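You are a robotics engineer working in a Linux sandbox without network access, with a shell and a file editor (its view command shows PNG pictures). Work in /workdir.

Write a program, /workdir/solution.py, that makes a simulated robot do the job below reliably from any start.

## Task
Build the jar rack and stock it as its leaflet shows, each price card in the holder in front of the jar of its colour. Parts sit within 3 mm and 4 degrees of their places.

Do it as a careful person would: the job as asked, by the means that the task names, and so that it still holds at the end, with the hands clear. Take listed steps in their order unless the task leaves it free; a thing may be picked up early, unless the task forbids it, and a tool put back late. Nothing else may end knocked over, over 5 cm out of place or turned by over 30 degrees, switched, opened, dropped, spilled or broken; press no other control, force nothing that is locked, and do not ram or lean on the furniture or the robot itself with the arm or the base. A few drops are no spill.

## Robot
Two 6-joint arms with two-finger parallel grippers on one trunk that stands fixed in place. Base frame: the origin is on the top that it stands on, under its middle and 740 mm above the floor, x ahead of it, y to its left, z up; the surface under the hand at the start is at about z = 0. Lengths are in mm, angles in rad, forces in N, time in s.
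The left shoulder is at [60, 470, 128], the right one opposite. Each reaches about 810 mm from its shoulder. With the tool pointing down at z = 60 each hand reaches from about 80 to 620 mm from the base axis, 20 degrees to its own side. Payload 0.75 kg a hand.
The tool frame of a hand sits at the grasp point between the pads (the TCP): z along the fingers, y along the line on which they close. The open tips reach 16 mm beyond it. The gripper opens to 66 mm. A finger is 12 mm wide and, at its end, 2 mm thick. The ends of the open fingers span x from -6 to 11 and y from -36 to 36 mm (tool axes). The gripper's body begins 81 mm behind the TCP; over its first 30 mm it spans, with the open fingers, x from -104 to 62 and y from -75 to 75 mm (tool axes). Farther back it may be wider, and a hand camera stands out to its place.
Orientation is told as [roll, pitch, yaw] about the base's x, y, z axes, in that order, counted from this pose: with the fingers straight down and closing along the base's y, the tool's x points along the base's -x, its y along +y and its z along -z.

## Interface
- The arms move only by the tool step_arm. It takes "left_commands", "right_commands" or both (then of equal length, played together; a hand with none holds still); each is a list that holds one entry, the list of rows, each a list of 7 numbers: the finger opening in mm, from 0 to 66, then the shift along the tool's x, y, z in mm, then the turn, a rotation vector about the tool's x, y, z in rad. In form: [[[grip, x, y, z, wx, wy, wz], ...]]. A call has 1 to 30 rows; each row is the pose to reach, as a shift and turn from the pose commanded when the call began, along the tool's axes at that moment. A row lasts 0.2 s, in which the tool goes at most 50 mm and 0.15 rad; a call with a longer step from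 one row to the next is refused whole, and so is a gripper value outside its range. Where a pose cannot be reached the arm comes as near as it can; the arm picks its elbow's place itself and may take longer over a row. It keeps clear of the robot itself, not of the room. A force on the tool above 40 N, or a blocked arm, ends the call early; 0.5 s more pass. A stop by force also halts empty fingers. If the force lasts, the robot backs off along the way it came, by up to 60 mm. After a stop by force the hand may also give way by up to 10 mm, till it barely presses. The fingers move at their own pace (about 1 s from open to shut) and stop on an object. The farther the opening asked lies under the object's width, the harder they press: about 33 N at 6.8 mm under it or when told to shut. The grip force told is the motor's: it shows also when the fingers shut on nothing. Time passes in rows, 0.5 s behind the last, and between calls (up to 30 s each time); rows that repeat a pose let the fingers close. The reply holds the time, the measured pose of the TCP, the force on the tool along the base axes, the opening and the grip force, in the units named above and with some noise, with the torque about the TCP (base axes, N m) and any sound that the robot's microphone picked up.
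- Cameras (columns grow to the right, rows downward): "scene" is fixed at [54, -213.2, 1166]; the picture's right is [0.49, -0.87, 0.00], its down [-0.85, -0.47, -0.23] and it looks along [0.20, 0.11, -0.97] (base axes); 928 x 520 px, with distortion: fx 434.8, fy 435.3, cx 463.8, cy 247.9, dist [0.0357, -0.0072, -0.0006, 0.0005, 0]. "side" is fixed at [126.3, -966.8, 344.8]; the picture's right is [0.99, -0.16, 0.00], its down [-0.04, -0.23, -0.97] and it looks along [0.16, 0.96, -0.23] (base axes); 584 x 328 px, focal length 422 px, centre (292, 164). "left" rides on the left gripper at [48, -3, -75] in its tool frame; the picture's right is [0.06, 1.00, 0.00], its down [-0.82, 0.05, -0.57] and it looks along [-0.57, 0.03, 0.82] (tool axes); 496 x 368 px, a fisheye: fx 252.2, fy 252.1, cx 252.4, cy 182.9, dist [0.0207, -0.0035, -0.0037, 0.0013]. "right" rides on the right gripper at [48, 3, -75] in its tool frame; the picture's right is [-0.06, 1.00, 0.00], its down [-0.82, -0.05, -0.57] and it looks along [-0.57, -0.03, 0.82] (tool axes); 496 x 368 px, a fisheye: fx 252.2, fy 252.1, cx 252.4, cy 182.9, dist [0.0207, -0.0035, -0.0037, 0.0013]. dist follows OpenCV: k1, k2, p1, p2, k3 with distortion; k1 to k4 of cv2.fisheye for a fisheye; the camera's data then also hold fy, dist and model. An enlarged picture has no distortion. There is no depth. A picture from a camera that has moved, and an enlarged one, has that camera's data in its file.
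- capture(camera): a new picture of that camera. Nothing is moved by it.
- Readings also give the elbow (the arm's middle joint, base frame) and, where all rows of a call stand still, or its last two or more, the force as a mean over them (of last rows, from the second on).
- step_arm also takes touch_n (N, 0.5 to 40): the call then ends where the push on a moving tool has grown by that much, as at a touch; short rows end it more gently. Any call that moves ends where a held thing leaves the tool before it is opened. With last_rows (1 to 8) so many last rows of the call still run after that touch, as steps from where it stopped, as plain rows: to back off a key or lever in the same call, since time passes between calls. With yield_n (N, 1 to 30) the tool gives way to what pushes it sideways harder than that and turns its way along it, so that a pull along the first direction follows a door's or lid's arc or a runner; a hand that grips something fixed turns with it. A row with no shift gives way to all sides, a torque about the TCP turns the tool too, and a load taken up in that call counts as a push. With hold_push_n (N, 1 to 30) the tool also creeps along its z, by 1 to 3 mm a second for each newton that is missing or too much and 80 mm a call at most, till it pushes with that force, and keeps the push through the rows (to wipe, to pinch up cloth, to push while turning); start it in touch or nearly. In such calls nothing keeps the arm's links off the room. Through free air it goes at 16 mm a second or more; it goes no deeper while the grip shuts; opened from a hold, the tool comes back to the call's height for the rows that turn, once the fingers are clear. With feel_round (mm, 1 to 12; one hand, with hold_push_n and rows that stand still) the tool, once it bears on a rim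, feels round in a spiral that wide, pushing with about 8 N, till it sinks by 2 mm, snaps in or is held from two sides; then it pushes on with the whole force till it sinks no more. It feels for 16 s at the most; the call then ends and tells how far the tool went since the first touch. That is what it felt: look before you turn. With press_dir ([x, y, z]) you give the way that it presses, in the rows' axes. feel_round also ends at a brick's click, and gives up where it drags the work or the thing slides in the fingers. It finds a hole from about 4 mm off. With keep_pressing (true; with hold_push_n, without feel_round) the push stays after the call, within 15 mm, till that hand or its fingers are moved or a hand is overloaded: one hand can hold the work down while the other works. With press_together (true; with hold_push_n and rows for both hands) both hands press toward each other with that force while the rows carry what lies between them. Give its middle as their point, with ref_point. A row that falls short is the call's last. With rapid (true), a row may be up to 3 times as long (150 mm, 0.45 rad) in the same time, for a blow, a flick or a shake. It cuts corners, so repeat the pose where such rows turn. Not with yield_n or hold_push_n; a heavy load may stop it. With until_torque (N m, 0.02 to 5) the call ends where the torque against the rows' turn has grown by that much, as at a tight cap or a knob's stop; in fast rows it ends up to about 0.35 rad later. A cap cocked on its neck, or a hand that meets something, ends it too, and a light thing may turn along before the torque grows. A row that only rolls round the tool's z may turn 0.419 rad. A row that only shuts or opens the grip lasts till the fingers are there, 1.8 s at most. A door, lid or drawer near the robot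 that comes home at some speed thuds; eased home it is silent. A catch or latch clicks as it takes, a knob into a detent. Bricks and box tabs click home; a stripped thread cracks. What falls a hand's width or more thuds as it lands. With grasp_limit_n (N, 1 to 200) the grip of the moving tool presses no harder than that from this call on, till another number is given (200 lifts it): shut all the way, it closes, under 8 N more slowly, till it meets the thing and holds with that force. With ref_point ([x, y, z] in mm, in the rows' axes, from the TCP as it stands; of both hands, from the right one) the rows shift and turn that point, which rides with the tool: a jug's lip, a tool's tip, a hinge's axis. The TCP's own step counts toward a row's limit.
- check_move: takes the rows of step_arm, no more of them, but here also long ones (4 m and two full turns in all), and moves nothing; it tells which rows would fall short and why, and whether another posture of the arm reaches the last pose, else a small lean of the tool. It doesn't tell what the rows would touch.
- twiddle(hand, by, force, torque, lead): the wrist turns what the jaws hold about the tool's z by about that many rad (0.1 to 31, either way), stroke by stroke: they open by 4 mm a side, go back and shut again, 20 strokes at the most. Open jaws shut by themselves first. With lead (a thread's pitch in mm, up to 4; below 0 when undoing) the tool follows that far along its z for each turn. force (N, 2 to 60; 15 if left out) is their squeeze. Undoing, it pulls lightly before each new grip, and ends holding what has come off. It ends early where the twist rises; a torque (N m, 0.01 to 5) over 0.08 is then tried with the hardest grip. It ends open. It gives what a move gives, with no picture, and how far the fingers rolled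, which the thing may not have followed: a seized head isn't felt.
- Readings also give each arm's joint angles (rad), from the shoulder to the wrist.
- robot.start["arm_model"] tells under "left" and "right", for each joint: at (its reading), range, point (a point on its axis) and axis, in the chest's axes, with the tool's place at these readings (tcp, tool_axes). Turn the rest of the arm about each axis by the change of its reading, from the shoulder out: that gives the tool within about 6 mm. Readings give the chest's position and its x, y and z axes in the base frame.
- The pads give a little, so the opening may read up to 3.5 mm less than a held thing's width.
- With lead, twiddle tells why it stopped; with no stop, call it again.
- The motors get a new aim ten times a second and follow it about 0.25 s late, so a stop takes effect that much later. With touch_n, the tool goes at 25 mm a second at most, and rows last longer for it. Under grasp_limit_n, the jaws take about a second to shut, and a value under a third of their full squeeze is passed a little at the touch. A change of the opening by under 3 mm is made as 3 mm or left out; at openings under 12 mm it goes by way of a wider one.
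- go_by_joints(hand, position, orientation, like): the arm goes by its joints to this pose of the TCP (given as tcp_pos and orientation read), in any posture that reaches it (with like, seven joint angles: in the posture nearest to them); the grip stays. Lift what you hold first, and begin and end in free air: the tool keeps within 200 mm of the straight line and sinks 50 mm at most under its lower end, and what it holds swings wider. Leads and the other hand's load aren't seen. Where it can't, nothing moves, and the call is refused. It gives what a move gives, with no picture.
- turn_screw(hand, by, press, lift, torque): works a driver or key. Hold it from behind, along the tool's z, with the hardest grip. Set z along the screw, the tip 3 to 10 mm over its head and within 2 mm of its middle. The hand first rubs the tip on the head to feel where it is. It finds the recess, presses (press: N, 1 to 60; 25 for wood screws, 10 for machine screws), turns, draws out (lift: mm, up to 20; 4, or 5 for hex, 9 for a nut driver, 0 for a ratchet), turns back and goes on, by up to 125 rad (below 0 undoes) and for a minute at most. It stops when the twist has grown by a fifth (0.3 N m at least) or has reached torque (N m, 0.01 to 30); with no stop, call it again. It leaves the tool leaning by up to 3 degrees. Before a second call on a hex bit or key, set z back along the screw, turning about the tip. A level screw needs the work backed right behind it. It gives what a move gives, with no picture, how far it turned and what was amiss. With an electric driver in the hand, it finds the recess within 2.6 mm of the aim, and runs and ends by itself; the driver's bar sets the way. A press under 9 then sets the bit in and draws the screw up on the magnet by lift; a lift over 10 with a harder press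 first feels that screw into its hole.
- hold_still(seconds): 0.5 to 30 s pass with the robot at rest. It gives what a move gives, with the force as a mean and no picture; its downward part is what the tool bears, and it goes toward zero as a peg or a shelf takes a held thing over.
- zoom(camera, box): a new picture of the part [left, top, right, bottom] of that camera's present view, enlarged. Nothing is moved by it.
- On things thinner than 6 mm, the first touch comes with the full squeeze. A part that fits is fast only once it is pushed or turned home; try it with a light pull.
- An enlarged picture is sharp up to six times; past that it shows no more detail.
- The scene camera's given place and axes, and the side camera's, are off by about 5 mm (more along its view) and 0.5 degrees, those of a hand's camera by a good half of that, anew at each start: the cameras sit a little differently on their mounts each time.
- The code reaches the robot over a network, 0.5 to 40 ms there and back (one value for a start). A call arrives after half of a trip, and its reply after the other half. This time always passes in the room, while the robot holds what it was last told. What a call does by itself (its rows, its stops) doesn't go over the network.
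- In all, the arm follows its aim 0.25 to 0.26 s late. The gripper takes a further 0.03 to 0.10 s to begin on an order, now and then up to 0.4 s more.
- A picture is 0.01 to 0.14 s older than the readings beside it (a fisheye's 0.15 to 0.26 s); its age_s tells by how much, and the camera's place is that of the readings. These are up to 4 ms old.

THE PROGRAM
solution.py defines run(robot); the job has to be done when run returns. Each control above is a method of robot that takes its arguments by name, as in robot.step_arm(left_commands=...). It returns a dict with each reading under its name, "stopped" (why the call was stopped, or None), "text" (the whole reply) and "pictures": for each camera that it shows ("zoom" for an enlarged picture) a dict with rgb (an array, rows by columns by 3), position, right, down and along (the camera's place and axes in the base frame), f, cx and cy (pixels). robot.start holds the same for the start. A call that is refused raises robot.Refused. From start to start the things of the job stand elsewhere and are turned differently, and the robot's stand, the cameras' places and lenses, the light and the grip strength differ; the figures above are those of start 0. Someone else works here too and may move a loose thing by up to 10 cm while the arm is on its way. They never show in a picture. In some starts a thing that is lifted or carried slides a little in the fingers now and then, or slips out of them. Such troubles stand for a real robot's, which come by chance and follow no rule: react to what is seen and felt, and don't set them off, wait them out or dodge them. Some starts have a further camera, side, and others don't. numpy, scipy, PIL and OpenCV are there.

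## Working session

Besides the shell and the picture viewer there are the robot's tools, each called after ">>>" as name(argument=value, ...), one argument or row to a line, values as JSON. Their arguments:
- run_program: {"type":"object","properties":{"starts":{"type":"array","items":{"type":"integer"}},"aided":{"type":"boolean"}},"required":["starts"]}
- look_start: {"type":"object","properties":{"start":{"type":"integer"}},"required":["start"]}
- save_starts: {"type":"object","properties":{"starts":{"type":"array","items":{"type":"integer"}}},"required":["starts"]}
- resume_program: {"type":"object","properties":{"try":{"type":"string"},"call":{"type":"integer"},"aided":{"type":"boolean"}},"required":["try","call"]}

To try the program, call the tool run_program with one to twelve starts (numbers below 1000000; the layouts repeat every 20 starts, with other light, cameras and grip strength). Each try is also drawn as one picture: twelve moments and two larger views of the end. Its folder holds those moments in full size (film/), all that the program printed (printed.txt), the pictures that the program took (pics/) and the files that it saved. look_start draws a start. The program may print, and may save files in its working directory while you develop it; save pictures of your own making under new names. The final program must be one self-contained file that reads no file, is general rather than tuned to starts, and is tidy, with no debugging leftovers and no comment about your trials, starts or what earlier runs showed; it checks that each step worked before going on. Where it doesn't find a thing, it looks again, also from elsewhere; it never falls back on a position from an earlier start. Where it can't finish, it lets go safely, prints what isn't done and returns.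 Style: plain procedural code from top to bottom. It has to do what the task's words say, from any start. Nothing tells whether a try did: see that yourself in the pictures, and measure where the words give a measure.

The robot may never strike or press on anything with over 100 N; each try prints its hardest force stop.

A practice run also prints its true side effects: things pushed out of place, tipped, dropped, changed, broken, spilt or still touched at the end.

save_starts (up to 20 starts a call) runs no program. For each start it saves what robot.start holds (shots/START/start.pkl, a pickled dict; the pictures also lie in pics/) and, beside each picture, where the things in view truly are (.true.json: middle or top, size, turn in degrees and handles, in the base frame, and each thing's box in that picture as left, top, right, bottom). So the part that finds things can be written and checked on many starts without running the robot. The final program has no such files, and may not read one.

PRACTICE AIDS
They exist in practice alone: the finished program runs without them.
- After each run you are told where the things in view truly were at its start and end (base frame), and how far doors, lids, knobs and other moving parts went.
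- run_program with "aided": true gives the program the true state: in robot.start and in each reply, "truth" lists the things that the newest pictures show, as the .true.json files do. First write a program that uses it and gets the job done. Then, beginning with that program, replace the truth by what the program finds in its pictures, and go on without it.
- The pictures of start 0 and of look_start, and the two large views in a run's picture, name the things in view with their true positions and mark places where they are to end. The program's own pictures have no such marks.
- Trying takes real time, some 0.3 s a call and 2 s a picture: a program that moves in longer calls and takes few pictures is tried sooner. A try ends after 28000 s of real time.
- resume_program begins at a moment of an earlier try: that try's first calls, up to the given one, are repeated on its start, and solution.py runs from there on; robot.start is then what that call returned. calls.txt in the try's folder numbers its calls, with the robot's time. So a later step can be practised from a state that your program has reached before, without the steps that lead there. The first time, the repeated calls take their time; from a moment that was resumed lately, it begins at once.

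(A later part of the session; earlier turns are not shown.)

```bash
cd /workdir; ls; wc -l src/*; cat dev/build.py; ls runs | tail -30
```

```text
dev
pics
runs
shots
solution.py
src
start0
   374 src/a_core.py
   404 src/b_see.py
   309 src/c_plan.py
   154 src/d_move.py
   272 src/e_look.py
   451 src/f_job.py
   137 src/z_dev.py
  2101 total
import sys,glob
s=''.join(open(f).read() for f in sorted(glob.glob('/workdir/src/[a-z]_*.py')))
import os
s=s.replace('STEPS_MAX = 99','STEPS_MAX = '+os.environ.get('N','99'))
s=s.replace('DROPS = None','DROPS = '+os.environ.get('DROPS','None'))
if len(sys.argv)>1:
    import base64,zlib
    s=s.replace('RESUME = None','import base64, zlib\nRESUME = zlib.decompress(base64.b64decode(%r))'%base64.b64encode(zlib.compress(open(sys.argv[1],'rb').read())))
open('/workdir/solution.py','w').write(s)
029_start2
029_start6
030_start12
030_start13
030_start18
030_start19
030_start2
030_start4
031_start40
031_start42
031_start44
031_start45
031_start46
031_start50
031_start51
031_start52
031_start55
031_start58
031_start59
031_start61
032_start1
032_start10
032_start11
032_start2
032_start3
032_start5
032_start6
032_start7
032_start8
032_start9
```

```bash
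cd /workdir; cat src/f_job.py
```

```text
# ---------------------------------------------------------------- taking and seating

GRIPPED = np.array([0.004, 0.02, 0.004, 1.5, 0.6, 1.5])
CREEPING = np.array([0.003, 0.008, 0.003, 0.5, 0.1, 0.5])
SLIDING = np.array([0.005, 0.06, 0.005, 2.5, 0.3, 2.5])


def sweep(hand, poses):
    """The balls of an arm at each of the poses, as one set."""
    middles, radii = arm_balls(links(hand, solve(hand, poses)[0]), ARMS[hand]['gap'], load_of(hand))
    return middles.reshape(-1, 3), np.tile(np.maximum(radii, 7), len(middles))


def make_way(robot, hand, poses):
    """Parks the other hand if it is near where this one has to go."""
    other, (middles, radii) = OTHER[hand], sweep(hand, poses)
    if not held_by(other) and apart(middles[None], radii, *present_balls(other))[0] < 30:
        park(robot, other)


def approach(robot, hand, poses):
    make_way(robot, hand, poses)
    try:
        travel(robot, hand, poses[0])
    except NoWay:
        if held_by(OTHER[hand]):
            raise
        park(robot, OTHER[hand])
        travel(robot, hand, poses[0])


def clamp(hand, name, hold):
    """Makes a part ride on the hand, lined up with the pads that have shut on it."""
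    if THINGS[name]['parent'] not in SIDE:
        TAKEN_FROM[name] = THINGS[name]['parent'], inv(where(THINGS[name]['parent'])) @ where(name)
    local = inv(where(hand)) @ where(name)
    if kind(name) == 'jar':
        across = np.cross(local[:3, 2], np.cross([0, 1, 0], local[:3, 2]))
    else:
        across = local[:3, :3] @ hold[:3, 1]
    local = nudge(np.r_[np.cross(across * np.sign(across[1]), [0, 1, 0]), 0, 0, 0]) @ local
    local[1, 3] = 0 if kind(name) == 'jar' else inv(hold)[1, 3]
    looser = {'shelf': [8, 1, 1, 1, 1, 1], 'jar': [3, 0.6, 1, 1, 1, 1], 'panel': 1, 'sign': 1, 'card': 1}
    put(name, hand, local, GRIPPED * looser.get(style(name, hold), [8, 3, 2, 1, 1, 1]))


def stance(name):
    """Where a part is to be gripped: as it stands, but upright for a card that leans in its holder."""
    thing = THINGS[name]
    return where(thing['parent']) @ thing['local'] if thing['parent'] in ROWS and kind(name) == 'card' else where(name)


def close_on(robot, hand, name, hold):
    """Brings the open hand round a part, checking twice that it is still there, and shuts it."""
    k = ARMS[hand]['style'] = style(name, hold)
    grip(robot, hand, OPENING[k])
    approach(robot, hand, stance(name) @ hold @ np.array([BACK_OFF, np.eye(4)]))
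    for back, share in ((45, 1), (22, 0.3)):
        glide(robot, hand, stance(name) @ hold @ pose((0, 0, -back)), 2, 2)
        unsettle(name, share)
        share, count = agreement(inspect(robot, name, hand, 1.0), [name])
        if share < 0.4 and count > 3:
            raise Setback('the %s is not where it was' % name)
    glide(robot, hand, stance(name) @ hold @ pose((0, 0, -5)), 1.5, 2, 5)
    glide(robot, hand, stance(name) @ hold, 0.7 if kind(name) == 'card' else 1.0, 3, 3)
    if k != kind(name) and kind(name) not in STANDS_ALONE:
        glide(robot, hand, stance(name) @ hold @ pose((0, 0, 3.5)), 0, 1, 3, 0)
    log('at grip', name, turn_of(inv(where(name) @ hold) @ where(hand)) / DEG, (inv(where(name) @ hold) @ where(hand))[:3, 3])  # dev
    grip(robot, hand, 0, grasp_limit_n=4 if k == 'fallen card' else 200)
    log('gap %.1f' % ARMS[hand]['gap'])  # dev
    if not -4 < ARMS[hand]['gap'] - WIDTH[k] < 2.5:
        gap = ARMS[hand]['gap']
        let_go(robot, hand)
        raise Setback('the fingers shut to %.0f mm on the %s' % (gap, name))
    clamp(hand, name, hold)


def let_go(robot, hand):
    grip(robot, hand, max(ARMS[hand]['opening'], OPENING[ARMS[hand]['style']]))
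    start = where(hand)
    for back in (20, 45):
        glide(robot, hand, start @ pose((0, 0, -back)), step=6)


def check_load(hand, name, drift=CREEPING):
    """Checks by the fingers that a part is still held, and allows for it to have crept in them."""
    if ARMS[hand]['gap'] < WIDTH[ARMS[hand]['style']] - 4:
        drop(hand)
    loosen(name, drift)


def lift(robot, hand, name):
    start = where(hand)
    for height in (20, LIFT[kind(name)]):
        glide(robot, hand, shifted(start, UP * height), step=3 + height / 8)
    check_load(hand, name)


def release(robot, hand, name, parent, local):
    k = kind(name)
    put(name, parent, local, SEATED[k] if parent else ON_TABLE * [1, 1, k != 'jar', 0.5, 0.5, 1])
    let_go(robot, hand)


def pass_on(robot, giver, name, seat):
    """Passes a part from hand to hand in the air."""
    given, taker = inv(where(name)) @ where(giver), OTHER[giver]
    total, _, taken, T = plan_pass(name, giver, given[None], np.zeros(1), seat)
    if not np.isfinite(total):
        raise Setback('no way to pass the %s to the other hand' % name)
    approach(robot, giver, (T @ given)[None])
    check_load(giver, name, SLIDING)
    inspect(robot, name, giver, 0.8, taker)
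    close_on(robot, taker, name, taken)
    let_go(robot, giver)
    check_load(taker, name)


def rock(robot, hand, target, pivot):
    """Rocks a part that has caught in a funnel, pressing on it lightly."""
    changes = [np.r_[0, 0, 0.012 * np.sin(1.5 * a), 1.6 * np.cos(a), 1.6 * np.sin(a), 0] for a in np.arange(16) * np.pi / 4]
    steer(robot, hand, solve(hand, [nudge(change, pivot) @ target for change in changes] + [target])[0], 0)


def lower(robot, hand, name, seat):
    """Lowers a hovering part into its seat. Where it catches, it is rocked, then lifted and tried
    a little to the side. Returns whether it has gone home."""
    goal, k, aside = seat @ inv(where(name)) @ where(hand), kind(name), np.zeros(3)

    def height():
        return (where(hand) - goal)[2, 3]

    for rim, aim in zip(RIMS[k], [below + 2 for below in RIMS[k][1:]] + [LAST_AIM[k]]):
        home = max(aim, 0) + (3 if aim == LAST_AIM[k] and k in ('card', 'jar') else 5)
        for attempt in range(6):
            if attempt:
                angle = attempt * (2.4 if k in ('panel', 'card', 'jar') else np.pi)
                aside = seat[:3, :3] @ [np.cos(angle), np.sin(angle), 0] * (0.5 + 0.25 * attempt)
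                glide(robot, hand, shifted(where(hand), UP * (rim + 5 - height())), step=4, learning=0)
            glide(robot, hand, shifted(goal, aside + UP * (rim + 3)), 0.6, 5 if rim == RIMS[k][0] else 2, 4)
            log('  hover %.1f' % height(), (inv(seat) @ where(name))[:2, 3])  # dev
            before = np.inf
            while max(aim, 0) + 1.2 < height() < before - 2:
                before = height()
                glide(robot, hand, shifted(goal, aside + UP * max(aim, before - 9)), step=3, learning=0)
                log('  sink %.1f' % height(), (inv(seat) @ where(name))[:2, 3])  # dev
                if max(home, before - 2) < height() < rim - 1.2:
                    rock(robot, hand, shifted(goal, aside + UP * max(aim, before - 12)), seat[:3, 3])
                    log('  sink r%.1f' % height(), (inv(seat) @ where(name))[:2, 3])  # dev
            if height() < max(rim - 5, home):
                break
        if height() > home:
            return False
    steer(robot, hand, [ARMS[hand]['q']], 0)
    return True


def set_down(robot, hand, name, parent, local):
    """Carries a held part to a place on the base or the table, lowers it there and lets go."""

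    def hand_stations():
        return stations(name, where(parent) @ local) @ inv(where(name)) @ where(hand)

    approach(robot, hand, hand_stations())
    for station in (0, 1):
        glide(robot, hand, hand_stations()[station], 2, 2, 6)
        check_load(hand, name, (SLIDING, CREEPING)[station])
        if parent:
            unsettle(parent, 1 if station == 0 else 0.2)
        way = hand_stations()
        seen = inspect(robot, name, parent, (1.2, 0.5)[station], OTHER[hand], sweep(hand, np.r_[way, way[2:] @ BACK_OFF]))
        if agreement(seen, [name])[0] < 0.35:
            raise Setback('the %s is not where it should be in the hand' % name)
        if parent and agreement(seen, family(parent))[0] < 0.35:
            raise Setback('the %s is not where it was' % parent)
        if not np.isfinite(way_cost(hand, OPENING[kind(name)], hand_stations()[None], scenery([name]), -4.5)[0]):
            raise Setback('the %s cannot be set down as it is held' % name)
    home = lower(robot, hand, name, where(parent) @ local)
    if parent:
        unsettle(parent)
    if not home:
        glide(robot, hand, hand_stations()[0], 3, 2, 5)
        raise Setback('the %s does not go into its place' % name)
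    release(robot, hand, name, parent, local)


def misfit(robot, name):
    """Measures how far a part is off its seat: its middle in mm, and its turn in degrees."""
    support, k = SEATS[name][0], kind(name)
    put(name, support, THINGS[name]['local'], SEATED[k] + np.array([0.015, 0.015, 0, 0.2, 0.2, 2]) * (0.25 if k == 'jar' else 1))
    helper = min(SIDE, key=lambda hand: norm((where(hand) - where(name))[:3, 3]))
    share, count = agreement(inspect(robot, name, support, 0.5 if k == 'card' else 0.9, helper), [name])
    log('seated', name, share, count, STATE[AT[name]][:3] / DEG, STATE[AT[name]][3:])  # dev
    if share < 0.4:
        raise Setback('the %s is not to be seen in its place' % name)
    error = nudge(STATE[AT[name]])
    middle = THINGS[name]['local'][:3, :3] @ SHAPES[name]['bounds'].mean(0)
    return norm(apply(error, middle[None]) - middle), norm(turn_of(error)) / DEG


def sits(robot, name, degrees=2.9):
    """Whether a part is seen to sit in its place, with a margin."""
    if THINGS[name]['parent'] != SEATS[name][0]:
        return False
    off, turned = misfit(robot, name)
    if off > 2.5 or turned > degrees:
        return False
    put(name, SEATS[name][0], THINGS[name]['local'], SEATED[kind(name)])
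    return True


def take(robot, name):
    """Shuts the hand that suits best on a part, and returns that hand."""
    support, local = SEATS[name]
    for k in (k for k in GRIPS if kind(name) in k):
        cost, hand, hold = plan_take(name, stance(name), where(support) @ local, *GRIPS[k])
        log('plan', name, cost, hand, hold if hold is None else hold[:3, 3])  # dev
        if np.isfinite(cost):
            close_on(robot, hand, name, hold)
            return hand
    LOST.add(name)
    raise Setback('the %s is out of reach' % name)


def deliver(robot, name):
    """Brings a part from wherever it is to its seat, till it is seen to sit there."""
    support, local = SEATS[name]
    for degrees in (2, 2, 2, 2.3, 2.6, 3, 3, 3):
        if name in LOST:
            raise Setback('the %s is not to be seen' % name)
        if sits(robot, name, degrees if name in CARDS else 3):
            return
        seat, hand = where(support) @ local, THINGS[name]['parent']
        if hand not in SIDE:
            only_leans = hand == support and kind(name) == 'card' and norm((where(name) - seat)[:3, 3]) < 2
            hand = take(robot, name)
            if only_leans:
                release(robot, hand, name, support, local)
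                continue
            lift(robot, hand, name)
        hold = inv(where(name)) @ where(hand)
        cost, turned = seat_cost(hand, name, seat, hold[None], -3.5)
        if np.isfinite(cost[0]):
            set_down(robot, hand, name, support, inv(where(support)) @ turned[0])
            continue
        spot = plan_rest(name, hand, hold, seat) if style(name, hold) in STANDS_ALONE else None
        if spot is not None:
            set_down(robot, hand, name, None, spot)
            continue
        pass_on(robot, hand, name, seat)
        if style(name, hold) == 'fallen shelf':  # its front can only be told from above
            set_aside(robot, name)
            LOST.update(survey(robot, [name]))
    raise Setback('the %s does not come to sit in its place' % name)


def set_aside(robot, name):
    """Puts a jar or a shelf on a free place of the table."""
    hand = THINGS[name]['parent']
    if hand is None:
        return
    if hand not in SIDE:
        hand = take(robot, name)
        lift(robot, hand, name)
    spot = plan_rest(name, hand, inv(where(name)) @ where(hand))
    if spot is None:
        raise Setback('there is no room to put the %s down' % name)
    set_down(robot, hand, name, None, spot)


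def is_there(robot, name):
    """Whether the scene camera finds nothing against the place where a thing is held to stand."""
    unsettle(name)
    share, count = agreement([look_at(robot, 'scene', name)], family(name))
    return share > 0.35 or count < 8


def review(robot, *names):
    """Checks with the scene camera that the things on the table are in their places, the named
    ones closely, and finds again those that have been moved."""
    shares = absorb(snap(robot, 'scene'))
    on_table = [name for name in THINGS if THINGS[name]['parent'] is None and (name not in LOST or name not in SEATS)]
    seen = {name: agreement([shares], family(name)) for name in on_table}
    moved = [name for name in on_table if (name in names or seen[name][0] < 0.3 < 0.15 * seen[name][1]) and not is_there(robot, name)]
    fallen = [name for name in moved if THINGS[name]['local'][2, 2] < 1]
    log('moved', moved) if moved else None  # dev
    LOST.update(fallen, survey(robot, [name for name in moved if name not in fallen]))


PLAIN = {'shelf': (range(-100, 101, 4), range(-16, 17, 8), [4]), 'sign': (np.r_[-136:-108, 108:136], [0], (48, 51)),
         'card': (range(-20, 21), [0], (4, 7, 10)), 'jar': ((-8, 0, 8), (-8, 0, 8), (53, 56))}


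def shades(view, T, points):
    """The colours that the view shows at some points of a thing, as logarithms."""
    return np.log(cv2.remap(view['image'], np.float32(project(view, apply(T, points)))[None], None, cv2.INTER_LINEAR)[0] + 10)


def twins(views, name, last):
    """Of the poses in which a part has much the same outline, those that agree with its face: only a
    shelf's underside is plain, and the others have a plain spot that is free of notches, print and sweets."""
    T, bounds = where(name), SHAPES[name]['bounds']
    middle = UP * SHELF_TOP / 2 if kind(name) == 'shelf' else bounds.mean(0)
    poses = [T] + [T @ nudge(np.r_[np.pi * axis, 0, 0, 0], middle) for axis in np.eye(3) if kind(name) in PLAIN]
    spot, foot = np.array(list(itertools.product(*PLAIN.get(kind(name), [[0]] * 3)))), bounds * [1, 0, 0]
    if kind(name) == 'shelf':
        plain = np.percentile([np.abs(np.diff(shades(view, T, spot).mean(1))) for view in views], 75) < 0.025
        log('plain', plain, '%.3f' % np.percentile([np.abs(np.diff(shades(view, T, spot).mean(1))) for view in views], 75))  # dev
        return [T for T in poses if plain != (T[:3, 2] @ (views[-1]['T'] - T)[:3, 3] > 0)]
    costs = [1000 * shades(views[0], T, spot).std(0).mean() + 0.3 * norm(apply(T, foot) - apply(last, foot)) - 30 * T[2, 2] for T in poses]
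    log('twins', np.round(costs))  # dev
    return [poses[np.argmin(costs)]]


def find_again(robot, name, widely):
    """Looks for a part that may lie anyhow, with the scene camera and a hand's: round its last place,
    or widely wherever its colour shows."""
    last, reach = where(name), 80 + np.ptp(SHAPES[name]['bounds'], axis=0).max() / 2
    near, around = hull_of(name).mean(0) * [1, 1, 0] + UP * 25, reach * corners((-1, -1, 0), (1, 1, 0.5))
    if widely:
        view = snap(robot, 'scene')
        patch = stain(view, name, near)
        near = sight_line(view, patch[0], near) if patch else near
    views = [snap(robot, 'scene', near + around)]
    hand = min(SIDE, key=lambda hand: norm(near - shoulder(hand)))
    Q = viewpoints(hand, near, 130 + reach, 200 + reach, 1500)
    if len(Q):
        sights = (links(hand, Q)[:, 5] @ CAMERAS[hand]['mount'])[:, :3, 3] - near
        sights /= norm(sights, axis=1)[:, None]
        overhead = views[0]['T'][:3, 3] - near
        grip(robot, hand, 66)
        facing = np.abs(sights @ last[:3, np.ptp(SHAPES[name]['bounds'], axis=0).argmin()]).clip(0, 0.6)
        cost = np.abs(sights @ overhead / norm(overhead) - 0.8) - sights[:, 2] - facing
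        travel(robot, hand, links(hand, Q[cost.argmin()])[0, 5])
        views.insert(0, snap(robot, hand, near + around))
    guesses = [(None, last, 2 * ASTRAY)]
    for parent, local in (SEATS[name], TAKEN_FROM.get(name, SEATS[name])):
        guesses += [(None, where(parent) @ local, 2 * ASTRAY)] + [(parent, local, 1.5 * np.array(SEATED[kind(name)]))] * bool(parent)
    put(name, None, flat(0, 0, -500), ASTRAY)
    absorb(views[0])
    stains = [(view, patch) for view in views for patch in [stain(view, name, near)] if patch]
    trace_stains(views, stains, name, near, guesses)  # dev
    guesses += [(None, T, ASTRAY) for T in (free_poses(*zip(*stains), name, near) if stains else [])]
    if try_guesses(views, name, guesses, 0.45):
        if THINGS[name]['parent'] is None:
            try_guesses(views, name, [(None, T, ASTRAY) for T in twins(views, name, last)], 0)
        if agreement(inspect(robot, name, None, 1.5, hand), [name])[0] > 0.5:
            return True
    put(name, None, last, ASTRAY)
    return False


def recover(robot, name, attempt):
    """Brings the hands clear after a setback, and looks where things are now."""
    for hand in SIDE:
        if not held_by(hand) and clearance(hand, ARMS[hand]['q'], ARMS[hand]['gap'], scenery())[0] < 12:
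            let_go(robot, hand)
    if THINGS[name]['parent'] not in SIDE:
        for hand in SIDE:
            park(robot, hand)
    review(robot, carrier(name), 'base')
    parent = THINGS[name]['parent']
    if parent in SIDE:
        if attempt > 2 and agreement(inspect(robot, name, parent, 1, OTHER[parent]), [name])[0] < 0.15:
            drop(parent)
    elif (name in LOST or parent or attempt > 1) and len(family(name)) == 1 and name in SEATS:
        LOST.add(name)
        if (find_again(robot, name, False) or find_again(robot, name, True)
                or kind(name) in STANDS_ALONE and attempt > 1 and not survey(robot, [name])):
            LOST.remove(name)
        log('found', name, name not in LOST, THINGS[name]['parent'], where(name)[:3, 3], np.arccos(where(name)[2, 2].clip(-1, 1)) / DEG)  # dev


def persist(robot, step, name):
    """Does a step on a part, and tries anew after each setback."""
    SHUNNED.update({hand: [] for hand in SIDE})
    for attempt in range(6):
        try:
            if attempt:
                recover(robot, name, attempt)
            return step(robot, name)
        except (Setback, robot.Refused) as setback:
            for hand in SIDE:
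                SHUNNED[hand].append(ARMS[hand]['q'])
            log('SETBACK', setback, traceback.extract_tb(setback.__traceback__)[-2].name)  # dev
            print('Setback: %s.' % setback)
    raise Setback('the %s cannot be put in its place' % name)


def get_ready(robot):
    """Finds the things of the job, and learns the errors of the arms and the cameras."""
    begin(robot.start)
    rise(robot)
    missing = survey(robot, ['panel stand', 'card stand', 'sign stand', 'base', *ROWS, *JARS])
    if missing:
        raise Setback('not found: ' + ', '.join(missing))
    unpin()
    for hand in SIDE:
        calibrate(robot, hand)
    persist(robot, read_cards, 'card stand')


def build(robot):
    """Seats the parts in the leaflet's order. The cards are checked again before and after the jars."""
    frame = [name for name in SEATS if name not in CARDS + JARS]
    for step, name in enumerate(frame + CARDS + CARDS + JARS):
        if step < DEV.get('step', 0): continue  # dev
        checkpoint(robot, step)  # dev
        if THINGS[name]['parent'] != SEATS[name][0]:
            persist(robot, review, carrier(name))
        persist(robot, deliver, name)
    checkpoint(robot, 99)  # dev
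    for _ in range(4):
        amiss = [name for name in ['sign'] + JARS + CARDS if not persist(robot, sits, name)]
        if not amiss:
            return
        for name in amiss:
            if name in CARDS:
                persist(robot, set_aside, name.replace('card', 'jar'))
                persist(robot, deliver, name)
            persist(robot, deliver, name.replace('card', 'jar'))
    raise Setback('the %s does not stay in its place' % amiss[0])


def stand_clear(robot):
    """Sets down whatever a hand still holds, and parks the hands."""
    for hand in SIDE:
        if held_by(hand):
            persist(robot, set_aside, held_by(hand))
    for hand in SIDE:
        if clearance(hand, ARMS[hand]['q'], ARMS[hand]['gap'], scenery())[0] < 12:
            let_go(robot, hand)
        park(robot, hand)


def run(robot):
    try:
        if not resume(robot):  # dev
            get_ready(robot)
        build(robot)
        print('The rack is built and stocked.')
    except (Setback, robot.Refused) as setback:
        log('GIVE UP', setback)  # dev
        undone = [name for name, seat in SEATS.items() if THINGS.get(name, {}).get('parent') != seat[0]]
        print('Giving up: %s. Not in place: %s.' % (setback, ', '.join(undone) or 'nothing else'))
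    try:
        stand_clear(robot)
    except (Setback, robot.Refused) as setback:
        print('The hands could not be brought clear: %s.' % setback)
```

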